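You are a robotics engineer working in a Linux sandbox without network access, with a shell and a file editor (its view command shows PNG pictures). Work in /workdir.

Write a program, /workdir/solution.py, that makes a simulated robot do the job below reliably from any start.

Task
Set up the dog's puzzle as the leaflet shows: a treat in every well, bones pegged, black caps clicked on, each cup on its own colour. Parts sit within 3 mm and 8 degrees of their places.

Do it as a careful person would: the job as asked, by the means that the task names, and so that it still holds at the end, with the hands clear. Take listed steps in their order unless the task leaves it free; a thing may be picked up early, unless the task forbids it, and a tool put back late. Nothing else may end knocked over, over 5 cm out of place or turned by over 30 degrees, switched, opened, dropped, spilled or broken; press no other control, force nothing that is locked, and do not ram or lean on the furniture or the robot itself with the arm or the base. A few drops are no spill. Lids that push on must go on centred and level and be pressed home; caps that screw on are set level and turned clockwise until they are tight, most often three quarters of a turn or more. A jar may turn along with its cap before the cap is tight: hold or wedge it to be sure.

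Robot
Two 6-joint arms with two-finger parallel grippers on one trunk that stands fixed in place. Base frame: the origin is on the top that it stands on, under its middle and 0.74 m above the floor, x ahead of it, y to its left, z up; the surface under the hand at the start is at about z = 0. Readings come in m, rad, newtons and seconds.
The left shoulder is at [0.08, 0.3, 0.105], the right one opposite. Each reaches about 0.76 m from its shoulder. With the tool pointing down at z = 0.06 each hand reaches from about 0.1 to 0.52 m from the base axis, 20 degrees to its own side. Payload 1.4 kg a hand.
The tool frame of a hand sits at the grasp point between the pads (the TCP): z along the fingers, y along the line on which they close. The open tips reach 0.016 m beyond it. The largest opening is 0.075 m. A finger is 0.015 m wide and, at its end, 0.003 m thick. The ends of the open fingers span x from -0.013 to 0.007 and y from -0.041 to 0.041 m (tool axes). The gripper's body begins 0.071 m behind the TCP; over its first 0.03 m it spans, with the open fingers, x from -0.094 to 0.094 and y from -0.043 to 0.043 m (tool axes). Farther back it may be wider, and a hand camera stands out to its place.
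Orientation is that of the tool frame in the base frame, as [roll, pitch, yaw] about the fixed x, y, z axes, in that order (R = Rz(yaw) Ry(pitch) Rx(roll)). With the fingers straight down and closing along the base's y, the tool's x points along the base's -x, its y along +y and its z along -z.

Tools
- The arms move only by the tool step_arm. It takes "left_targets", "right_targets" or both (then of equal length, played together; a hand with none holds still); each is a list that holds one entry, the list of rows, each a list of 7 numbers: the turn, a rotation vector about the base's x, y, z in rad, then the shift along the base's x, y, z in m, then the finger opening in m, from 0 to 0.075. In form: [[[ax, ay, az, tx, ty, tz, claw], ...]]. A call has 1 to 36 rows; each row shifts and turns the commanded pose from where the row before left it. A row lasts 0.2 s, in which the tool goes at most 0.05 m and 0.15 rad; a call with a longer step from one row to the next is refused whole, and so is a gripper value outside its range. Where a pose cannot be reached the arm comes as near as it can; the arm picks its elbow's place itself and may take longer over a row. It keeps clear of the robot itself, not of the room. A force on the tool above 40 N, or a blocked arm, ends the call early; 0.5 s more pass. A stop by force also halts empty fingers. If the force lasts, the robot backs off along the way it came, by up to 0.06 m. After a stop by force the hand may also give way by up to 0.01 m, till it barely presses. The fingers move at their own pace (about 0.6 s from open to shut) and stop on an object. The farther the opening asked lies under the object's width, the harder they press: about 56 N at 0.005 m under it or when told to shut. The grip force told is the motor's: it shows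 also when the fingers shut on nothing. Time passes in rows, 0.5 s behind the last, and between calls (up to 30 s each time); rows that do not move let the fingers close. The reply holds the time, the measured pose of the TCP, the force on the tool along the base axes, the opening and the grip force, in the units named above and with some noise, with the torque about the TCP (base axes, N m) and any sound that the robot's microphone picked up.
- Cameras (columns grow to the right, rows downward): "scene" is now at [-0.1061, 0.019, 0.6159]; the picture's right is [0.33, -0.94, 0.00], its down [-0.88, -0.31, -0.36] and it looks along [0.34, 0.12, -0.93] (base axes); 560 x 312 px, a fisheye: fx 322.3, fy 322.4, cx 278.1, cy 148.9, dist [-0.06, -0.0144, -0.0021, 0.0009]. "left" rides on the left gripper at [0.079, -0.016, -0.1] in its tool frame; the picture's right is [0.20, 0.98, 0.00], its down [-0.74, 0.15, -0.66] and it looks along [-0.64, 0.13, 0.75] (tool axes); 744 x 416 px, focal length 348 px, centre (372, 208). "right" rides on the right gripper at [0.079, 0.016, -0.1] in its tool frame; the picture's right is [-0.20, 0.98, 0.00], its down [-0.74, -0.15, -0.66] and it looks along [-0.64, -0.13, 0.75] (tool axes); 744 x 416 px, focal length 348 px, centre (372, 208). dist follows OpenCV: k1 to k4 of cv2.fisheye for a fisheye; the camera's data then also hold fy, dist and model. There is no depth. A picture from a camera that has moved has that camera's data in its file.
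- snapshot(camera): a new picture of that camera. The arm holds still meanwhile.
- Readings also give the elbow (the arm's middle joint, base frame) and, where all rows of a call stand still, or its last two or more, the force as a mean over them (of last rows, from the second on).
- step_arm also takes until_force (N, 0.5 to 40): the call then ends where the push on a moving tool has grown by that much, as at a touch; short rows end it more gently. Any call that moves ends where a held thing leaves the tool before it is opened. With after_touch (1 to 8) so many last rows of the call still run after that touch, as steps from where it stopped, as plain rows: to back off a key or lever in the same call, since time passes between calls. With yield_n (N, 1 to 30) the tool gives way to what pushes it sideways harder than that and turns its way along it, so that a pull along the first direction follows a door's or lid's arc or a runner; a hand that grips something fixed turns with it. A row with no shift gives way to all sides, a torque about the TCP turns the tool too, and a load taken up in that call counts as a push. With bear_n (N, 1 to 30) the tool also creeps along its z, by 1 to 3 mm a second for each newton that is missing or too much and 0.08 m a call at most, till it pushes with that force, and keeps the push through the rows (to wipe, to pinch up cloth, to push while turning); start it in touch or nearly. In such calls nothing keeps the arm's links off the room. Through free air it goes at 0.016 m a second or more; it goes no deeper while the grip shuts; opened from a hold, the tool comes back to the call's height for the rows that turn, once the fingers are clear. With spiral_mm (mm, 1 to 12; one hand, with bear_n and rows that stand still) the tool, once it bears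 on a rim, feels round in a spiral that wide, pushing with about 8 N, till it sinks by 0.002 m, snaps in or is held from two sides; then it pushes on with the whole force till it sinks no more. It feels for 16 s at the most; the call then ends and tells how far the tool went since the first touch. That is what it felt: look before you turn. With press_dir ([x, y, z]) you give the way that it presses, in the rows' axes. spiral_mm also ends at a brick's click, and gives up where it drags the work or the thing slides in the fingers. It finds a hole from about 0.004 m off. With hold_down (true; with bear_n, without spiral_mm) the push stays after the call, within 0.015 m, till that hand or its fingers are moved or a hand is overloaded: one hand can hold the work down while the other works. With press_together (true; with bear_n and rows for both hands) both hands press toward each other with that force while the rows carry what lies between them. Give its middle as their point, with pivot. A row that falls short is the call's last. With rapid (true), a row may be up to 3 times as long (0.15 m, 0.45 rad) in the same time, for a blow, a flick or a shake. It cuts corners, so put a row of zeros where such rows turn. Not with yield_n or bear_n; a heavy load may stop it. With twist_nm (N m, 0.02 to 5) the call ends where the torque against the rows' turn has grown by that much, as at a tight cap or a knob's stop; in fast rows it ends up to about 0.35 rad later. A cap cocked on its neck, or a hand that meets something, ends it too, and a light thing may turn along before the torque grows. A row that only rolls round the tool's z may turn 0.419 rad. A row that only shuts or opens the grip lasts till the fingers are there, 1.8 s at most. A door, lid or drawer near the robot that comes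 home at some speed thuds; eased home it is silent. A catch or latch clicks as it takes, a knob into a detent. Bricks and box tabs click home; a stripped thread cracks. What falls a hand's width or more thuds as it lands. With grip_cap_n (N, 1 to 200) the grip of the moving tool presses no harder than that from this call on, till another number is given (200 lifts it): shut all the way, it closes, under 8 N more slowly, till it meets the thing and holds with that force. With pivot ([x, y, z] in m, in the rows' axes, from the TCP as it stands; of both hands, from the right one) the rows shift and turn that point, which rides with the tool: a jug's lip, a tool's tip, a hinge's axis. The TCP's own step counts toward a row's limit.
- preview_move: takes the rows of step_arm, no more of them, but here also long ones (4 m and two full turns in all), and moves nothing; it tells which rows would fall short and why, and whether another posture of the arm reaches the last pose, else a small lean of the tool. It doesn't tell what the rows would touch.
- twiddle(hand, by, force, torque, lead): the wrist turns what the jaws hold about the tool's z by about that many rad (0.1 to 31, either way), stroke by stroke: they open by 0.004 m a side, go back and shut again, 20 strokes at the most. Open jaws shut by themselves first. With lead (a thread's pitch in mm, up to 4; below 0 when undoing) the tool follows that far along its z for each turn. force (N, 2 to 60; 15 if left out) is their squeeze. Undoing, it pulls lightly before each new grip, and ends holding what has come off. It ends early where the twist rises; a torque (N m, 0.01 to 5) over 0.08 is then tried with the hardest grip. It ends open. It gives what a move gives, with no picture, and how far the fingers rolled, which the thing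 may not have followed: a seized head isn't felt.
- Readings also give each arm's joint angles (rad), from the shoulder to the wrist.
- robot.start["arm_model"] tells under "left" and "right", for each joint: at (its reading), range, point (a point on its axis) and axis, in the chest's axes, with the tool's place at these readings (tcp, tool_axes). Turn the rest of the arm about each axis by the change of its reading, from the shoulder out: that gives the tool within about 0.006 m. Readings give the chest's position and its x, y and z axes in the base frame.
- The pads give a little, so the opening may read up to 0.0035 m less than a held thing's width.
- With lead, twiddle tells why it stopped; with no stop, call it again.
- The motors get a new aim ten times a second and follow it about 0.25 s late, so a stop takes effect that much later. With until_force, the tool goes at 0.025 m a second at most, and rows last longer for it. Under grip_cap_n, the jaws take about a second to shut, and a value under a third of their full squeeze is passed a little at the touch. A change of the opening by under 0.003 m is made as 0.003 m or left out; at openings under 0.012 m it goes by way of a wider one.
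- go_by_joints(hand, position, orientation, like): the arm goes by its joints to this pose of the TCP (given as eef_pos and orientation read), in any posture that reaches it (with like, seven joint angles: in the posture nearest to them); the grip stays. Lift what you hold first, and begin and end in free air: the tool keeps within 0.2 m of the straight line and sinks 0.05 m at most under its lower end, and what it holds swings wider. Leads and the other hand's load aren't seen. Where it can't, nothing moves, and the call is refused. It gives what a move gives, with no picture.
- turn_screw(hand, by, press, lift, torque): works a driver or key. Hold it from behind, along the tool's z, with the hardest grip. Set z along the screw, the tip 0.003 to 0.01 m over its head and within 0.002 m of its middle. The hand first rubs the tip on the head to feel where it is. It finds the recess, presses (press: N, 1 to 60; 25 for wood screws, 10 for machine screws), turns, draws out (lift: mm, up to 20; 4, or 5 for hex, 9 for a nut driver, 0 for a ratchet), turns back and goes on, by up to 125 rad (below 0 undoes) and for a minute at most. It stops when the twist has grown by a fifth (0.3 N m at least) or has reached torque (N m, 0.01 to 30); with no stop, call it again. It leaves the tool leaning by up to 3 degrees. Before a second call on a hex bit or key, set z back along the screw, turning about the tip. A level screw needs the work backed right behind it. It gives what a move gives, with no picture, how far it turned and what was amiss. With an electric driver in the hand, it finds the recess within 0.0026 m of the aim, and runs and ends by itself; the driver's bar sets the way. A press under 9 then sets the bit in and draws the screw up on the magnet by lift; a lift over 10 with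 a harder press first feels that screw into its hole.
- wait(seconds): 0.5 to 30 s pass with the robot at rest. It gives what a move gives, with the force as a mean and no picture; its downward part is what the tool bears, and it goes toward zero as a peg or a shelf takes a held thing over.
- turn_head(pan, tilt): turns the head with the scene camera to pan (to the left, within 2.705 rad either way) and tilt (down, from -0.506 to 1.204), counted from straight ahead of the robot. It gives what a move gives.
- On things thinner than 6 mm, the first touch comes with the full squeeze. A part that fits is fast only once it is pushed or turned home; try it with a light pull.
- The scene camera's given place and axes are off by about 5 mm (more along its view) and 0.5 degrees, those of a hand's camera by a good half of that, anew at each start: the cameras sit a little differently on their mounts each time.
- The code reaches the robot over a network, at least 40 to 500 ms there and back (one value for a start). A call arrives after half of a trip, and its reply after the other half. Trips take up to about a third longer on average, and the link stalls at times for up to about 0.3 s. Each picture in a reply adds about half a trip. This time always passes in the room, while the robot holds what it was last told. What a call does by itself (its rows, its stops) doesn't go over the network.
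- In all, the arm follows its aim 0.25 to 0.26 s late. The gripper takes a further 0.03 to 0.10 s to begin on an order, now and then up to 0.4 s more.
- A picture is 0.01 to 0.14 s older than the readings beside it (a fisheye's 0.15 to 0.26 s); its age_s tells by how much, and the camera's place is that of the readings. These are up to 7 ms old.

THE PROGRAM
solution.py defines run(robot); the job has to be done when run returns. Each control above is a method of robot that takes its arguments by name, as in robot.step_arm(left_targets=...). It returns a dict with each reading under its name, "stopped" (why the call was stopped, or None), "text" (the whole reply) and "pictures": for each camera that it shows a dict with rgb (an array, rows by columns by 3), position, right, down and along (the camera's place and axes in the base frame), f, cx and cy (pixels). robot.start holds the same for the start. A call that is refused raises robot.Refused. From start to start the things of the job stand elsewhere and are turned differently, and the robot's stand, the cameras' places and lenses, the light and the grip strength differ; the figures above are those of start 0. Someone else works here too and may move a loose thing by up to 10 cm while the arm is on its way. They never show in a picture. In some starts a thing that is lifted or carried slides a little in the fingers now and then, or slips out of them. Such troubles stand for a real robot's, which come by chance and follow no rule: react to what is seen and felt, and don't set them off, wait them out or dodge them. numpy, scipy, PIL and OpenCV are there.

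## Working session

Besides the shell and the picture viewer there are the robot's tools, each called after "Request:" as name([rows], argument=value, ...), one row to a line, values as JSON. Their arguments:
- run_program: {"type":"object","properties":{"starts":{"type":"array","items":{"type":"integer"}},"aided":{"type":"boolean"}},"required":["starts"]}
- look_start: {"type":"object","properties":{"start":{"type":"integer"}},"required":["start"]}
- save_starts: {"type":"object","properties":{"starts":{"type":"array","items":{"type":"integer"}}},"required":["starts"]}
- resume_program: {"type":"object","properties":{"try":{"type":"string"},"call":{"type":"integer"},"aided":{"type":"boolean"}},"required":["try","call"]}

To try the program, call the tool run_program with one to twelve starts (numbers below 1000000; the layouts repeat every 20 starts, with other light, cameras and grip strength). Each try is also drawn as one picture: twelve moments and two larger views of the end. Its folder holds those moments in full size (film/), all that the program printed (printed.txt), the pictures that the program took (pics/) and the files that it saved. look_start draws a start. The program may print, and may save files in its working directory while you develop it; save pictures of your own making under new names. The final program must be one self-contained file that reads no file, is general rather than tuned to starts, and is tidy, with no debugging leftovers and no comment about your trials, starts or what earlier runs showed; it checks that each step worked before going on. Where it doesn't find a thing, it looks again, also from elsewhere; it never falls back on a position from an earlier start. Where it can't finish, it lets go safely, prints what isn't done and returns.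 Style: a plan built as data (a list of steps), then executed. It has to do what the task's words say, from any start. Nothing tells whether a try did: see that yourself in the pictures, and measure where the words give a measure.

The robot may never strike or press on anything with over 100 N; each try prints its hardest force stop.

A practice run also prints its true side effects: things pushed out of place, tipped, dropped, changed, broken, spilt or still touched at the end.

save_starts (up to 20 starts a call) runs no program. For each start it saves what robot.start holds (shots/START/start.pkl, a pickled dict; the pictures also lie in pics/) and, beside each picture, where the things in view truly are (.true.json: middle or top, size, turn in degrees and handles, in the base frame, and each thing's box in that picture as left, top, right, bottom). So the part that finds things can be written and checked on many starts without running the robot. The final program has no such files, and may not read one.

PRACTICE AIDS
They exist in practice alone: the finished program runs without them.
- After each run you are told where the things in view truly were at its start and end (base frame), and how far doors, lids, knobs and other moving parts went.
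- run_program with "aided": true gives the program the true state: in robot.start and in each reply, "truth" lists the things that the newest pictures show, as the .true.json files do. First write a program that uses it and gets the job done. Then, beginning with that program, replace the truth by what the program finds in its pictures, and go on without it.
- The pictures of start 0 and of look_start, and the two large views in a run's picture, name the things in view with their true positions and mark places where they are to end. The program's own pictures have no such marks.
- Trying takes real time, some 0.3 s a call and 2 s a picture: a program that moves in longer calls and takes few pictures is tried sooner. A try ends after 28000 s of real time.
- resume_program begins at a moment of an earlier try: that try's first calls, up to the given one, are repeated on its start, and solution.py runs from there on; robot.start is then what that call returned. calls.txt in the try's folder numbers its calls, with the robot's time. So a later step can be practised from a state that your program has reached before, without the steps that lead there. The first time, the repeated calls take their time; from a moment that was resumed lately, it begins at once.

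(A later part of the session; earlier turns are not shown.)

```bash
cd /workdir; cat src/g_job.py | head -340
```

```text
# ------------------------------------------------------------------------------------ the plan

@dataclass(eq=False)
class Step:
    """One part and its seat, which is given in the board's frame."""
    name: str
    kind: Kind
    seat: np.ndarray
    entry: float            # how far above its seat the part meets the board or what is on it
    lean: float             # how far the hand may lean as it puts the part in
    push: float = 0.0       # N to bring it home
    fall: float = 0.0       # how far it sinks by itself when it is let go
    sunk: float = 0.0       # how much of its height is then out of sight
    bone: "Step" = None     # the bone that it goes on or through
    snapped: bool = False
    placed: bool = False    # whether the part has been let go on its seat
    done: bool = False


def make_plan(ring_colours):
    """The leaflet's steps, in its order."""
    wells = sorted([(well, 0.0) for well in BONE_WELLS] + [(ring, COLLAR_HEIGHT) for ring in RINGS], key=lambda w: (-w[0][0], w[0][1]))
    treats = [Step(f"treat {i}", TREAT, well - Z * 0.012, entry=0.021 + rim, lean=1.15, fall=0.018 + rim)
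              for i, (well, rim) in enumerate(wells, 1)]
    bones = [Step(f"bone {i}", BONE, post + Z * 0.012, entry=POST_HEIGHT, lean=0.55, push=4.0) for i, post in enumerate(POSTS, 1)]
    caps = [Step(f"cap {i}", CAP, post + Z * 0.034, entry=0.011, lean=0.45, push=20.0, bone=bone)
            for i, (post, bone) in enumerate(zip(POSTS, bones), 1)]
    pegs = [Step(f"peg {i}", PEG, hole + Z * 0.0075, entry=0.0185, lean=0.8, push=4.0, sunk=0.018, bone=bone)
            for i, (hole, bone) in enumerate(zip(PEG_HOLES, bones), 1)]
    cups = [Step(f"{colour} cup", CUPS[colour], RINGS[ring_colours.index(colour)] + Z * 0.021, entry=COLLAR_HEIGHT,
                 lean=0.55, push=3.0, sunk=0.005) for colour in CUP_COLOURS]
    return treats + bones + caps + pegs + cups


# ------------------------------------------------------------------------------------- the job

class Job:
    PARKED = np.array([-2.4, 0.35, 0.95, 1.35, np.pi / 2, 0.0])     # joints: behind the head camera's view
    ACROSS = np.array([0.45, 0.03, 1.45, 1.34, np.pi / 2, 0.0])     # joints: off what a parked arm hides
    SURE = 0.4                      # the score of a fit that can be trusted
    ATTEMPTS = 15

    def __init__(self, robot):
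        self.robot = robot
        self.arms = [Arm(robot, hand) for hand in SIDE]
        self.board = self.outline = self.table = self.head = None
        self.plan, self.loose, self.calibrated = [], [], []
        self.refuted = []           # spots where a close look found nothing
        self.in_vain = []           # the camera's place and the point, of looks that found nothing
        self.stuck = []             # parts that the hands couldn't get at
        self.move = None            # the move for which a part was last taken
        self.stale = True           # whether things may have moved since the last survey

    # What is where

    def seat(self, step, board=None):
        return chain(board or self.board, (step.seat, np.eye(3)))

    def seated(self):
        return [Part(step.kind, self.seat(step), doubt=0.0) for step in self.plan if step.done]

    def room(self, *without):
        fixtures = [(post, POST_RADIUS, POST_HEIGHT) for post in POSTS] + [(ring, COLLAR_RADIUS, COLLAR_HEIGHT) for ring in RINGS]
        columns = [[*carry(self.board, foot)[:2], radius, BOARD_TOP + height, True] for foot, radius, height in fixtures]
        unchecked = [Part(step.kind, self.seat(step), 1.0, 0.0) for step in self.plan if step.placed and not step.done]
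        others = [part for part in self.loose + unchecked if part.score > 0.3 and not any(overlap(part, other) for other in without)]
        for part in self.seated() + others:
            columns += part.columns()
        return Room(np.array(columns + self.table.columns), self.table.boxes + [board_box(self.board)], mat=self.table.mat)

    def likely(self, kind):
        return [part for part in self.loose if part.kind is kind and part.score > self.SURE]

    def head_view(self, posture):
        for arm in sorted(self.arms, key=lambda arm: -arm.q[0]):
            self.park(arm, posture)
        self.robot.wait(seconds=0.5)
        view = View(self.robot.snapshot(camera="scene")["pictures"]["scene"], self.head)
        for arm in self.arms:
            hide_arm(view, arm.hand, arm.q)
        return view

    def survey(self, thorough=False):
        """Finds the board and the loose parts with the head camera; parts that it may have missed are kept."""
        if self.table is None:
            self.robot.turn_head(pan=0.0, tilt=1.05)
        views = [self.head_view(posture) for posture in (self.ACROSS, self.PARKED)[not thorough:]][::-1]
        if self.table is None:
            self.learn_table(views)
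            views = [view.seen_from(self.head) for view in views]
        else:
            self.find_board_again(views[0])
        spots = [part for view in views for part in self.spot(view, KIT)]
        spots += [Part(part.kind, part.pose, min(part.score, 0.45), max(part.doubt, 0.005)) for part in self.loose
                  if part.doubt < 0.006 or not any(view.shows(view.project(part.pose[0]), 12) for view in views)]
        self.loose, self.stale = [], False
        for part in sorted(spots, key=lambda part: -part.score):
            if not any(overlap(part, other) for other in self.loose if other.kind is part.kind):
                self.loose.append(part)
        keep('survey', views[0], self.loose, self)  #D

    def learn_table(self, views):
        found = find_board(views[0])
        if found is None:
            raise Trouble("the board is not in view")
        self.outline = board_outline(found[1])
        fit = fit_board(views[0], self.outline, found[0], spread(0.02, 0.02, 0.006, 0.009, 0.009, 0.1), 10, (-0.04, 0, 0.04))
        self.board = level_pose(fit.pose, BOARD_TOP)
        self.head = camera_seen(views[0], fit, self.board)[0]
        self.table = Table([view.seen_from(self.head) for view in views], self.board)
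        self.plan = make_plan(found[1])
        log('board', self.board[0] * 1000, np.degrees(heading(self.board[1][:, 0])), fit.score)  #D

    def find_board_again(self, view):
        """Follows the board if it has been shifted."""
        view, prior = self.without_parts(view), spread(0.05, 0.05, 0.0005, 0.003, 0.003, 0.2)
        here = fit_board(view, self.outline, self.board, prior, 4)
        if here.score < self.SURE:
            there = fit_board(view, self.outline, self.board, prior, 64, np.arange(-0.4, 0.41, 0.05))
            here = max(here, there, key=lambda fit: fit.score)
        d = difference(here.pose, self.board); log(' board again %.2f' % here.score, d[:3] * 1000, np.degrees(d[3:]))  #D
        if here.score > self.SURE and norm(carry(here.pose, POSTS + RINGS) - carry(self.board, POSTS + RINGS)).max() > 0.003:
            self.board = level_pose(here.pose, BOARD_TOP)

    def spot(self, view, kinds):
        """The parts that a view may show; a spot where a close look found nothing counts for less."""
        parts = spot_parts(view, kinds, self.table, self.board, self.seated(), untouched=self.move is None)
        for part in parts:
            part.score *= 0.5 ** sum(overlap(part, other) and part.kind is other.kind for other in self.refuted)
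        return parts

    def search(self, kinds):
        """Looks over the table with the hand cameras, first at doubtful spots, till no part of these kinds is missing."""
        def missing():
            return [kind for kind in kinds if len(self.likely(kind)) < sum(step.kind is kind and not step.done for step in self.plan)]

        def doubtful(parts):
            known = self.seated() + [part for part in self.loose if part.score > 0.5 or part.doubt < 0.006] + tried
            return sorted((part for part in parts if part.kind in missing() and part.score > 0.2
                           and not any(overlap(part, other) for other in known + self.likely(part.kind))),
                          key=lambda part: -part.score)

        tried, grid = [], MAP[::20, ::20][(self.table.top & ~self.table.trunk & ~self.table.clutter)[::20, ::20]]
        grid = grid[(np.minimum(*(norm(grid - arm_base(hand)) for hand in SIDE)) < 0.58) & (grid[:, 0] > 0)]
        targets = np.vstack([part.pose[0] for part in doubtful(self.loose)[:2]] + sorted(grid, key=lambda point: norm(point - self.board[0])))
        while len(targets) and missing():
            target, targets = targets[0], targets[1:]
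            with suppress(NoWay):
                view = self.face(target, 0.22).look()
                spots = [part for part in self.spot(view, missing()) + self.loose if in_sight(view, part.pose[0])]
                keep('survey', view, spots, self)  #D
                for _ in range(5):
                    for spot in doubtful(spots)[:1]:
                        tried.append(spot)
                        part = measure(view, spot, 0.015, self.table, self.board)
                        log('  search', spot.kind.name, '%.2f %.2f' % (spot.score, part.score), part.pose[0] * 1000)  #D
                        if part.score > self.SURE and not any(overlap(part, other) for other in self.likely(part.kind)):
                            part.doubt = 0.005
                            self.loose = [other for other in self.loose if not overlap(part, other)] + [part]
                targets = targets[~in_sight(view, targets)]

    # Getting about

    def travel(self, arm, goal):
        """Takes an arm by a free way to a pose or to joint angles."""
        q = arm.joints(goal) if isinstance(goal, tuple) else goal
        if q is None:
            raise NoWay(f"a pose is out of the {arm.hand} arm's reach")
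        arm.sweep(route(arm, q, self.room()))

    def park(self, arm, posture=PARKED):
        if np.abs(posture - arm.q).max() < 0.06:
            return
        if self.table is None:
            arm.sweep([tucked(arm, -arm.q[0]), posture])
        else:
            self.travel(arm, posture)

    def use(self, arm):
        """Gets the other arm out of the way, and this one calibrated."""
        for other in self.arms:
            if other is not arm:
                self.park(other)
        if arm not in self.calibrated:
            self.calibrate(arm)
            self.calibrated.append(arm)

    def face(self, target, least=0.17):
        """Takes a hand camera to where it sees a point well, and from where it hasn't looked in vain. Gives that arm."""
        room, options = self.room(), []
        for arm in self.arms:
            q, eyes, costs = viewpoints(arm, target, least)
            sight = target + unit(eyes - target)[:, None] * np.linspace(0.035, 0.11, 8)[:, None]
            if len(q):
                costs += 0.1 * (room.distances(sight.reshape(-1, 3)).reshape(len(q), -1).min(1) < 0.006)
            for eye, point in self.in_vain:
                costs += 0.1 * (norm(eyes - eye) < 0.08) * (norm(target - point) < 0.03)
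            options += zip(costs + 0.2 * norm(target - arm_base(arm.hand)), [arm] * len(q), q)
        options.sort(key=lambda option: option[0])
        for arm, q in islice(((arm, q) for _, arm, q in options if is_roomy(arm, q, room)), 5):
            self.use(arm)
            arm.opening = FULL_GAP
            with suppress(NoWay):
                self.travel(arm, q)
                return arm
        raise NoWay("no hand camera gets near enough")

    def calibrate(self, arm):
        """Looks at the board from the postures that tell most about the arm."""
        calibration, room = arm.calibration, self.room()
        postures, _, costs = viewpoints(arm, self.board[0], 0.22)
        best = np.argsort(costs)[:(costs < 0.52).sum()]
        options = [(postures[i], costs[i]) for i in best[::1 + len(best) // 150] if is_roomy(arm, postures[i], room)]

        def gain(option):
            slopes, noise = calibration.slopes(option[0]), calibration.SCATTER * (1 + (option[1] / 0.34) ** 4)
            return np.linalg.slogdet(noise + slopes @ np.linalg.solve(calibration.information, slopes.T))[1] \
                - np.linalg.slogdet(noise)[1]

        for attempt in range(14):
            seen = len(calibration.sightings)
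            if seen == 7 or not options:
                break
            option = max(options, key=gain if seen else lambda option: -option[1])
            options = [other for other in options if np.abs(other[0] - option[0]).max() > 0.2]
            arm.opening = (FULL_GAP, 0.03)[attempt % 2]
            try:
                self.travel(arm, option[0])
            except NoWay:
                continue
            view = arm.look()
            arm.fit_mount(view)
            view.pose = chain(arm.pose, calibration.mount)
            fit = fit_board(self.without_parts(view), self.outline, self.board, spread(*[0.03] * 3, *[0.1] * 3),
                            72 if seen < 2 else 30, np.arange(-0.09, 0.1, 0.03))
            if fit.score > 0.35:
                calibration.sightings.append((arm.q, *camera_seen(view, fit, self.board)))
                calibration.update()
            log(' calib', arm.hand, '%.2f' % fit.score, difference(fit.pose, self.board)[:3] * 1000)  #D
        if len(calibration.sightings) < 4:
            raise Trouble(f"the {arm.hand} camera doesn't make out the board")

    def without_parts(self, view, but=None):
        """The view with the seated parts masked; for a look at one of them, only those that stand higher."""
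        view = view.seen_from(view.pose)
        for step in self.plan:
            if step.done and step is not but and step.kind not in (TREAT, BONE if but else None):
                view.hide(carry(self.seat(step), step.kind.shape.corners), margin=3)
        return view

    # Choosing a move

    def stations(self, part, room):
        flips = (0, np.pi) if part.kind.reversible and part.tilt > 1 else (0,)
        return [Station(GRASPS[part.kind], (part.pose[0], part.pose[1] @ about_x(flip)), room) for flip in flips]

    def goal(self, step, room, grasps=None):
        """The station where the step's part is let go."""
        return Station(grasps or GRASPS[step.kind], shifted(self.seat(step), Z * step.fall), room, step=step)

    def free_spots(self, part, room):
        """Flat places, well apart, with the most room for a part and the hand round it."""
        radius = norm(part.kind.shape.corners[:, :2]).max()
        spots = MAP[::10, ::10][(~grown(~self.table.top | self.table.clutter, 51))[::10, ::10]]
        spots = spots[within(self.table.mat, spots, -radius - 0.02) | ~within(self.table.mat, spots, radius + 0.025)]
        spots[:, 2] = MAT_TOP * within(self.table.mat, spots)
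        spare = np.minimum(*(r.distances(spots + Z * 0.005, floor=-1, reach=0.1) for r in (room, TRUNK))) - radius
        reach = np.minimum(*(norm((spots - arm_base(hand))[:, :2]) for hand in SIDE))
        merit = np.minimum(spare, 0.06) - 0.3 * np.abs(reach - 0.31) - 0.1 * norm(spots - self.board[0]) + spots[:, 2]
        chosen = []
        for i in np.argsort(-merit):
            if spare[i] > 0.022 and spots[i, 0] > 0.08 and all(norm(spots[i] - other) > 0.055 for other in chosen):
                chosen.append(spots[i])
        return chosen[:16]

    def stopovers(self, part, room):
        """Where the part may be left and taken anew. A squat part that is let go at a slant settles flat."""
        kind, yaws = part.kind, np.arange(8) * np.pi / 4
        if not kind.round:
            ways = [(axes, [axes]) for axes in attitudes(kind, False)]
        elif kind is PEG:
            ways = [(axes, [axes]) for axes in [np.eye(3)] + [lying(kind, yaw) for yaw in yaws]]
        else:
            ways = [(np.eye(3), [np.eye(3)] + [about_z(yaw) @ about_y(0.42) for yaw in yaws])]
            ways += [(lying(kind, yaw), [lying(kind, yaw) @ about_y(slant) for slant in (0, -0.35, 0.35)]) for yaw in yaws]
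        for spot, (axes, slanted) in product(self.free_spots(part, room), ways):
            rest = Part(kind, resting(kind, spot, axes))
            takes = self.stations(rest, room)
            for i, slant in enumerate(slanted):
                leave = Station(GRASPS[kind], resting(kind, spot, slant), room, spot[2], rest.pose)
                toll = 1.5 + norm(spot - part.pose[0]) + 0.3 * (spot[2] == 0) + 0.3 * (i > 0) + 0.3 * rest.tilt + 2 * (kind is PEG)
                yield from ((leave, take, toll) for take in takes)

    def choose_move(self, part, step, *ignored):
        """The move that seats the part, or else one that leaves it better placed, or None."""
        room = self.room(part, Part(step.kind, self.seat(step)), *ignored)
        sources, goal = self.stations(part, room), self.goal(step, room)
        cost, moves = best_way(self.arms, sources, goal)
        if cost > 3.0:
            cost, moves = min((cost, moves), best_way(self.arms, sources, goal, list(self.stopovers(part, room))),
                              key=lambda way: way[0])
        return moves[0] if moves else None

    def move_aside(self, part, hindered):
        """A move that takes a part out of another's way, or None."""
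        room = self.room(part)
        sources = self.stations(part, room)
        goals = [(likeliest_way(self.arms, sources, leave, ())[0] + toll, leave) for leave, _, toll in self.stopovers(part, room)
                 if norm(leave.pose[0] - hindered.pose[0]) > 0.2]
        for _, goal in sorted(goals, key=lambda option: option[0])[:12]:
            for move in best_way(self.arms, sources, goal)[1]:
                return move
        return None

    def choose_part(self, step):
        """The handiest of the likeliest loose parts of the step's kind. Looks again, and from elsewhere, if there is none."""
        def cost(part):
            strain = likeliest_way(self.arms, self.stations(part, room), goal, ())[0]
            return min(strain, 5) + 12 * max(0.75 - part.score, 0) + 6 * sum(overlap(part, other) for other in self.stuck)

        if not self.likely(step.kind):
            self.survey(thorough=True)
        if not self.likely(step.kind):
            self.search([step.kind])
        if not self.likely(step.kind):
            raise Trouble(f"no {step.kind.name} is to be seen")
        room = self.room()
        goal = self.goal(step, room)
        return min(self.likely(step.kind), key=cost)

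    # Handling parts

    def inspect(self, arm, part):
        """Updates a part from a close look; where that leaves doubt, from a second one."""
        for second in (False, True):
            view = arm.look()
            found = measure(view, part, 0.006 + 1.5 * part.doubt, self.table, self.board)
            keep('inspect', view, [found, part], self)  #D
```

```bash
cd /workdir; cat src/g_job.py | tail -n +341; cat dev.py; cat t17.py
```

```text
            log('  seen', found.kind.name, '%.2f' % found.score, found.pose[0] * 1000, 'tilt %d' % np.degrees(found.tilt), 'moved', (found.pose[0] - part.pose[0]) * 1000)  #D
            if found.score > self.SURE:
                part.pose, part.sag, part.score, part.doubt = found.pose, found.sag, 1.0, 0.002
                return
            self.in_vain.append((view.pose[0], part.pose[0]))
            if second or found.score < self.SURE / 2:
                self.refuted.append(part)
                self.loose.remove(part)
                raise Trouble(f"the {part.kind.name} is not where it was seen")
            arm = self.face(part.pose[0])

    def approach(self, part, choose):
        """Looks at a part till the hand is just over the grasp of the move that is then chosen. Gives that move, or None."""
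        move = choose()
        if move and move.arm not in self.calibrated:
            self.use(move.arm)
            move = choose()
        for _ in range(5):
            if move:
                arm = move.arm
                self.use(arm)
                arm.opening = min(move.width + FINGER_PLAY + 2 * part.doubt, FULL_GAP)
                self.travel(arm, backed_off(move.take, RISE))
            else:
                arm = self.face(part.pose[0])
            self.inspect(arm, part)
            move = choose()
            if move is None:
                return None
            miss = difference(backed_off(move.take, RISE), move.arm.pose)
            if norm(miss[:3]) < 0.02 and norm(miss[3:]) < 0.35:
                return move
        raise Trouble(f"the looks at the {part.kind.name} don't agree")

    def make_room(self, part, step):
        """Moves aside a neighbour that keeps the hands from a part."""
        neighbours = [other for other in self.loose if other.firm and not overlap(part, other) and norm(other.pose[0] - part.pose[0]) < 0.2]
        for other in sorted(neighbours, key=lambda other: norm(other.pose[0] - part.pose[0]))[:5]:
            move = self.choose_move(part, step, other) and self.approach(other, lambda: self.move_aside(other, part))
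            if move:
                self.take(move, other)
                self.set_down(move)
                return
        self.stuck.append(part)
        raise Trouble(f"no arm can move the {part.kind.name}")

    def take(self, move, part):
        """Grips a part, lifts it and sees how it sits in the fingers."""
        arm, self.move = move.arm, move
        log('  take', arm.hand, 'grasp', move.grasp, 'cost %.2f' % move.cost, 'q', arm.q)  #D
        arm.opening = move.width + FINGER_PLAY
        tool, pose = (shifted(pose, -Z * part.sag) for pose in (move.take, move.source.pose))
        arm.slide(backed_off(tool, 0.025))
        arm.settle(tool, within=0.0015)
        if norm(carry(tool, PAD) - carry(arm.pose, PAD)) > 0.007:
            arm.refused.append(arm.q)
            arm.adrift = True
            raise Trouble(f"the {arm.hand} hand doesn't get down to the {part.kind.name}")
        position, axes = chain(inverse(arm.pose), pose)
        self.loose.remove(part)
        arm.set_fingers(0.0, rows=5, grip_cap_n=part.kind.squeeze)
        log('  grip gap %.1f' % (arm.gap * 1000), 'in hand', position * 1000, arm.reply[arm.hand + '_finger_force'])  #D
        if not move.width - 0.005 < arm.gap < move.width + 0.003:
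            raise Trouble(f"the fingers missed the {part.kind.name}")
        planned = chain(inverse(move.take), move.source.pose)[1]
        arm.held = Part(part.kind, (position * [1, 0, 1], about_y(turn_of(axes @ planned.T)[1]) @ planned))
        arm.rise(RISE)
        self.look_at_held(arm, arm.look())

    def release(self, arm, rise=RISE, width=0.0):
        arm.held = None
        arm.set_fingers(max(arm.gap, width) + FINGER_PLAY)
        arm.rise(rise)

    def look_at_held(self, arm, view):
        """Measures how the part sits in the fingers."""
        found = measure_held(view, arm.calibration.mount, arm.held)
        keep('held', view, [Part(found.kind, chain(arm.pose, found.pose)), Part(found.kind, chain(arm.pose, arm.held.pose))], self)  #D
        d = difference(found.pose, arm.held.pose); log('  held %.2f' % found.score, d[:3] * 1000, np.degrees(d[3:]))  #D
        if found.score > 0.25:
            arm.held = found

    def tool_for(self, arm, pose):
        """The tool pose that gives the held part a pose; a round part keeps its spin."""
        axes = arm.pose[1] @ arm.held.pose[1]
        axes = swing(axes[:, 2], pose[1][:, 2]) @ axes if arm.held.kind.round else pose[1]
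        return chain((pose[0], axes), inverse(arm.held.pose))

    def set_down(self, move):
        """Leaves the held part at a stopover; higher than planned if it has slid down in the fingers."""
        arm, kind = move.arm, move.arm.held.kind
        self.travel(arm, shifted(move.leave, Z * RISE))
        self.look_at_held(arm, arm.look())
        lowest = carry(chain(move.leave, arm.held.pose), kind.shape.corners)[:, 2].min()
        tool = shifted(move.leave, Z * max(move.goal.floor - lowest, -0.001))
        arm.slide(shifted(tool, Z * 0.015))
        arm.settle(tool, within=0.0015)
        part = Part(kind, move.goal.rest, 1.0, 0.005)
        self.loose.append(part)
        self.release(arm)
        return part

    def board_in(self, view, covered=None):
        """The board as a hand camera's view shows it, but for what a part covers."""
        view = self.without_parts(view)
        if covered:
            view.hide(carry(covered.pose, covered.kind.shape.corners), margin=4)
        fit = fit_board(view, self.outline, self.board, spread(0.003, 0.003, 0.0015, 0.006, 0.006, 0.015), 16)
        d = difference(fit.pose, self.board); log('  board %.2f %d' % (fit.score, fit.count), d[:3] * 1000, np.degrees(d[3:]))  #D
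        keep('board', view, [(self.outline, fit.pose)], self)  #D
        if fit.score < 0.25:
            raise Trouble("the board is not where it was seen")
        return fit.pose

    def seated_in(self, view, step, board):
        """The fit of a part that should be on its seat."""
        shape, seat, view = step.kind.shape, self.seat(step, board), self.without_parts(view, step)

        def outline(eye):
            samples = shape(eye)
            return samples[samples[:, 2] > shape.low[2] + step.sunk - 1e-4]

        if step.kind.round:
            shifts, scores = search_shifts(view, outline, seat, 24)
            start = view.on_plane(view.project(seat[0]) + shifts[scores.argmax()], seat[0][2]), seat[1]
        else:
            start = max(((seat[0], about_z(yaw) @ seat[1]) for yaw in np.arange(-0.36, 0.37, 0.03)),
                        key=lambda pose: search_shifts(view, outline, pose, 2)[1].max())
        fit = max((fit_outline([view], outline, pose, spread(0.002, 0.002, 0.001, 0.01, 0.01, 0.1), (8, 5, 3, 2, 2))
                   for pose in (seat, start)), key=lambda fit: fit.score)
        d = difference(fit.pose, seat); log('  seated', step.name, '%.2f %d' % (fit.score, fit.count), d[:3] * 1000, np.degrees(d[3:]))  #D
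        keep('after', view, [Part(step.kind, fit.pose)], self)  #D
        return fit

    def line_up(self, arm, step):
        """Brings the held part just over its seat. Gives the tool's pose there, and the seat's offset from a turned bone."""
        for look in range(3 if step.push else 1):
            view = arm.look()
            board = self.board_in(view, Part(step.kind, chain(arm.pose, arm.held.pose)))
            if step.kind in CUPS.values():
                view.hide_line(carry(board, step.seat * [1, 1, 0] + RING_RADIUS * level(np.arange(48) * np.pi / 24)))
            self.look_at_held(arm, view)
            view.hide(carry(chain(arm.pose, arm.held.pose), step.kind.shape.corners), margin=3)
            seat = wanted = self.seat(step, board)
            if step.bone:
                bone = self.seated_in(view, step.bone, board)
                if bone.score < 0.25:
                    raise Trouble(f"{step.bone.name} is not in its place")
                seat = carry(bone.pose, step.seat - step.bone.seat), board[1]
                wanted = bone.pose[0] + board[1] @ (step.seat - step.bone.seat), board[1]
            tool, tip = self.tool_for(arm, seat), carry(arm.held.pose, -Z * step.kind.half)
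            if norm(difference(tool, arm.pose)[3:]) > 0.3:
                raise Trouble(f"the {step.kind.name} has swung in the fingers")
            miss = norm((carry(tool, tip) - carry(arm.pose, tip))[:2])
            log('  miss %.1f' % (miss * 1000))  #D
            if look and miss < 0.001:
                break
            arm.settle(shifted(tool, Z * (step.entry + 0.003)), tip, within=0.0007 if step.push else 0.0012)
        return tool, (wanted[0] - seat[0]) * [1, 1, 0]

    def insert(self, arm, step, tool, offset):
        """Takes the held part down to its seat. Tells whether it got there."""
        def short():
            return (arm.pose[0] - tool[0])[2] - step.fall

        def bear(force, *more, **options):
            log('   short', difference(arm.pose, tool)[:3] * 1000)  #D
            arm.bear(force, min(int(max(short(), 0.008) / 0.002) + 3, 36), *more, **options)
            log('   then ', difference(arm.pose, tool)[:3] * 1000)  #D

        if not step.push:
            arm.slide(shifted(tool, Z * step.fall), pace=0.003)
            return short() < 0.003
        arm.heard = ""
        bear(min(step.push, 4.0))
        if short() > max(step.entry - 0.004, 0.0045):
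            if step.kind in CUPS.values():
                return False
            bear(8.0, spiral_mm=4)
            if short() > step.entry - 0.005:
                return False
        if short() > 0.004 and norm(offset) > 0.001:
            bear(3.0, offset + 0.003 * unit(offset))
        if step.kind is CAP:
            for force in (step.push, step.push + 8.0):
                if "snap" not in arm.heard and short() > -0.006 and norm((arm.pose[0] - tool[0])[:2]) < 0.005:
                    bear(force)
            bear(1.0)
            step.snapped = "snap" in arm.heard
            return step.snapped
        if short() > 0.0035:
            bear(step.push + 3.0)
        return short() < 0.0035 and norm((arm.pose[0] - tool[0] - offset)[:2]) < 0.006

    def check(self, arm, step):
        """Whether the hand's camera shows the step's part on its seat."""
        view, seat = arm.look(), self.seat(step)
        self.in_vain.append((view.pose[0], seat[0]))
        if step.kind is TREAT:
            board = self.board_in(view)
            for post in POSTS:
                view.hide(carry(board, post + turned((6, 0), (6, 37)).reshape(-1, 3)), margin=1)
            keep('after', view, [Part(TREAT, self.seat(step, board))], self)  #D
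            return well_is_filled(view, self.seat(step, board), board[0][2] + step.seat[2] + step.entry - TREAT.half)
        board = self.board_in(view, Part(step.kind, seat))
        fit = self.seated_in(view, step, board)
        miss = difference(fit.pose, self.seat(step, board))
        return fit.score > 0.27 and norm(miss[:2]) < 0.004 and abs(miss[2]) < 0.0035 and (step.kind.round or abs(miss[5]) < 0.25)

    def put(self, move, step):
        """Carries the held part to its seat, puts it in, lets go and has a look."""
        arm, leave, step.placed = move.arm, move.leave, False
        if norm(difference(chain(move.take, arm.held.pose), move.source.pose)[3:]) > 0.14:
            as_held = Grasps(step.kind, [(*inverse(arm.held.pose), move.width, 0.0)])
            leave = self.goal(step, move.goal.room, as_held).tool(arm, 0)
        if leave is None:
            raise Trouble(f"the {step.kind.name} sits askew in the fingers")
        self.travel(arm, shifted(leave, Z * move.goal.rise))
        for _ in range(4):
            tool, offset = self.line_up(arm, step)
            if self.insert(arm, step, tool, offset):
                break
            arm.rise(tool[0][2] + step.entry + HOVER - arm.pose[0][2])
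        else:
            raise Trouble(f"the {step.kind.name} doesn't go in")
        step.placed = True
        self.release(arm, 0.02)
        step.done = self.check(arm, step)
        arm.rise(0.02)
        step.done = step.done or self.check(self.face(self.seat(step)[0]), step)
        if not step.done:
            raise Trouble(f"the {step.kind.name} is not on its seat")

    # Going through the plan

    def carry_out(self, step):
        keep('step', step, None, self)  #D
        if self.move and self.move.goal.step is step and step.kind is not CAP or step.snapped:
            step.done = self.check(self.face(self.seat(step)[0]), step)
            if step.done:
                return
        part = self.choose_part(step)
        for _ in range(6):
            move = self.approach(part, lambda: self.choose_move(part, step))
            if move is None:
                self.make_room(part, step)
                continue
            self.take(move, part)
            if move.goal.step:
                return self.put(move, step)
            part = self.set_down(move)
        raise Trouble(f"the {step.kind.name} doesn't come to lie handily")

    def let_go(self):
        """Frees the hands; a part that is still held is set down at a free spot."""
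        for arm in self.arms:
            if arm.opening == 0 and (arm.held is None or arm.gap < self.move.width - 0.006):
                self.release(arm, 0.03, self.move.width)
            if arm.adrift:
                arm.rise(0.03)
            if arm.held:
                grasp, part = self.move.grasp, Part(arm.held.kind, chain(arm.pose, arm.held.pose))
                stops = sorted(self.stopovers(part, self.room()), key=lambda stop: stop[0].costs(arm)[grasp] + stop[2])
                moves = (Move(arm, grasp, self.move.source, leave) for leave, _, _ in stops)
                move = next((move for move in moves if move.leave is not None), None)
                if move is None:
                    raise Trouble(f"there is no free spot for the {part.kind.name}")
                self.set_down(move)

    def lower_and_let_go(self):
        """The last resort for a part that found no free spot: down till it touches, and open."""
        for arm in self.arms:
            if arm.held:
                arm.bear(2.0, 36)
                self.release(arm)

    def attempt(self, step=None):
        """Carries out a step, or just gets its bearings; looks and tries again where that goes wrong."""
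        for _ in range(self.ATTEMPTS):
            try:
                if self.stale:
                    self.let_go()
                    self.survey(thorough=self.table is None)
                if step:
                    self.carry_out(step)
                else:
                    self.search(KIT)
                return True
            except (Trouble, self.robot.Refused) as trouble:
                print(f"{step.name if step else 'survey'}: {trouble}")
                self.stale = True
                self.troubles = getattr(self, 'troubles', 0) + 1  #D
                if self.troubles > MOST_TROUBLES: return False  #D
        return False

    def run(self):
        if self.attempt():
            all(self.attempt(step) for step in self.plan if not step.done)
        left = [step.name for step in self.plan if not step.done]
        if left or not self.plan:
            print("Not done:", ", ".join(left) or "everything")
        for tidy_up in (self.let_go, self.let_go, self.lower_and_let_go, *(partial(self.park, arm) for arm in self.arms)):
            try:
                tidy_up()
            except (Trouble, self.robot.Refused) as trouble:
                print(f"While clearing the hands: {trouble}")


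def run(robot):
    Job(robot).run()
"""Development only."""
import sys,os,pickle,time,json,traceback
import core
from core import *
from harness import Spy
np.set_printoptions(precision=1,suppress=True,linewidth=170)
KINDS={k.name:k for k in KIT}
def kind_of(t):
    n=t['name'].split();return CUPS.get(n[0]) if n[-1]=='cup' else dict(treat=TREAT,paddle=BONE,cap=CAP,peg=PEG).get(n[-1])
class P(pickle.Pickler):
    def persistent_id(s,o):
        if isinstance(o,Kind): return 'k'+o.name
        if isinstance(o,Shape): return 's'+[k for k in KIT if k.shape is o][0].name
        if isinstance(o,Spy): return 'robot'
        if callable(o) and getattr(o,'__name__','')=='outline': return 'outline'
class U(pickle.Unpickler):
    robot=None
    def persistent_load(s,i):
        return KINDS[i[1:]] if i[0]=='k' else KINDS[i[1:]].shape if i[0]=='s' else s.robot if i=='robot' else board_outline(['green','red','yellow','purple'])
def packed(v):
    v=copy(v);v.rgb=cv2.imencode('.png',np.uint8(v.rgb+.5),[cv2.IMWRITE_PNG_COMPRESSION,1])[1];v.hsv=None;v.hidden=cv2.imencode('.png',v.hidden)[1];return v
def unpacked(v):
    v=copy(v);v.rgb=np.float32(cv2.imdecode(v.rgb,1));v.hsv=to_hsv(v.rgb);v.hidden=cv2.imdecode(v.hidden,0);return v
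def kept(run):
    f=open(f'/workdir/runs/{run}/keep.pkl','rb');out=[]
    while True:
        try: out.append(U(f).load())
        except EOFError: return out
def state(run,n):
    j=U(open(f'/workdir/runs/{run}/state_{n}.pkl','rb')).load()
    if j.table and j.table.boxes and j.table.boxes[0][1][2]==MAT_TOP: j.table.boxes=j.table.boxes[1:]
    return j
def run(robot,resume=None,only=None,main=None,LIMIT=2700):
    T0=time.time()
    robot=Spy(robot);lf=open('log.txt','w');kf=open('keep.pkl','wb')
    def log(*a): print('[%d]'%robot.n,*a,file=lf,flush=True)
    def keep(tag,view,things,job):
        if time.time()-T0>LIMIT: print('dev time limit');raise SystemExit
        if tag=='step':
            log('==',view.name,'cpu %d'%time.process_time());P(open(f'state_{robot.n}.pkl','wb')).dump(job);return
        P(kf).dump((tag,robot.n,packed(view),[copy(t) for t in things],robot.truth,job.board));kf.flush()
        if tag in('inspect','held','after') and robot.truth:
            p=things[0];T=[t for t in robot.truth if kind_of(t) is p.kind]
            if T:
                c=carry(p.pose,-X*.01*(p.kind is BONE));t=min(T,key=lambda t:norm(c-t['centre']))
                log('    truth-found',(np.array(t['centre'])-c)*1000,'tilt',t['tilt'],*(['yaw %.1f'%np.degrees(wrap(np.radians(t['yaw']+90)-heading(p.pose[1][:,0])))] if p.kind is BONE else []))
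    core.log=log;core.keep=keep;core.print=lambda *a:(print(*a),log('!!',*a))
    if resume:
        u=U(open(f'/workdir/runs/{resume[0]}/state_{resume[1]}.pkl','rb'));u.robot=robot;job=u.load();robot.n=resume[1]
    else: job=Job(robot)
    if only:
        mp=core.make_plan
        if job.plan: only(job.plan)
        core.make_plan=lambda c:only(mp(c))
    try: (main or Job.run)(job)
    except SystemExit: pass
    finally: log('end cpu %d'%time.process_time());print('calls',robot.n,'cpu',int(time.process_time()),'MB',__import__('resource').getrusage(0).ru_maxrss//1024)
"""t17.py run n : plan for the part of the inspect at call n"""
from dev import *
import t6,glob
core.log=lambda *a:print(*a) if 'way' in a[0] else 0
for it in sys.argv[1:]:
    r,n=it.split(':');r='020_start'+r if r.isdigit() else r;n=int(n)
    S=max(s for s in (int(f.split('_')[-1][:-4]) for f in glob.glob(f'runs/{r}/state_*.pkl')) if s<=n);job=state(r,S)
    for s in job.plan: s.__dict__.setdefault('placed',False)
    k=[k for k in kept(r) if k[0]=='inspect' and k[1]==n][0];g=k[3][1];p=measure(unpacked(k[2]),g,.006+1.5*g.doubt,job.table,job.board)
    print('==',it,p.kind.name,'%.2f'%p.score,p.pose[0]*1000,'tilt %d sag %.1f'%(np.degrees(p.tilt),p.sag*1000));p.doubt=.002
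    job.loose=[o for o in job.loose if not overlap(o,g)]+[p];step=[s for s in job.plan if not s.done and s.kind is p.kind][0]
    for a in job.arms: a.q=Job.PARKED
    m=job.choose_move(p,step)
    if m is None or os.environ.get('WHY'): t6.why(job,p)
    if m: print('   cost %.2f'%m.cost,'leans %d %d'%tuple(np.degrees(angle_between(-x[1][:,2],Z)) for x in (m.take,m.leave)))
```

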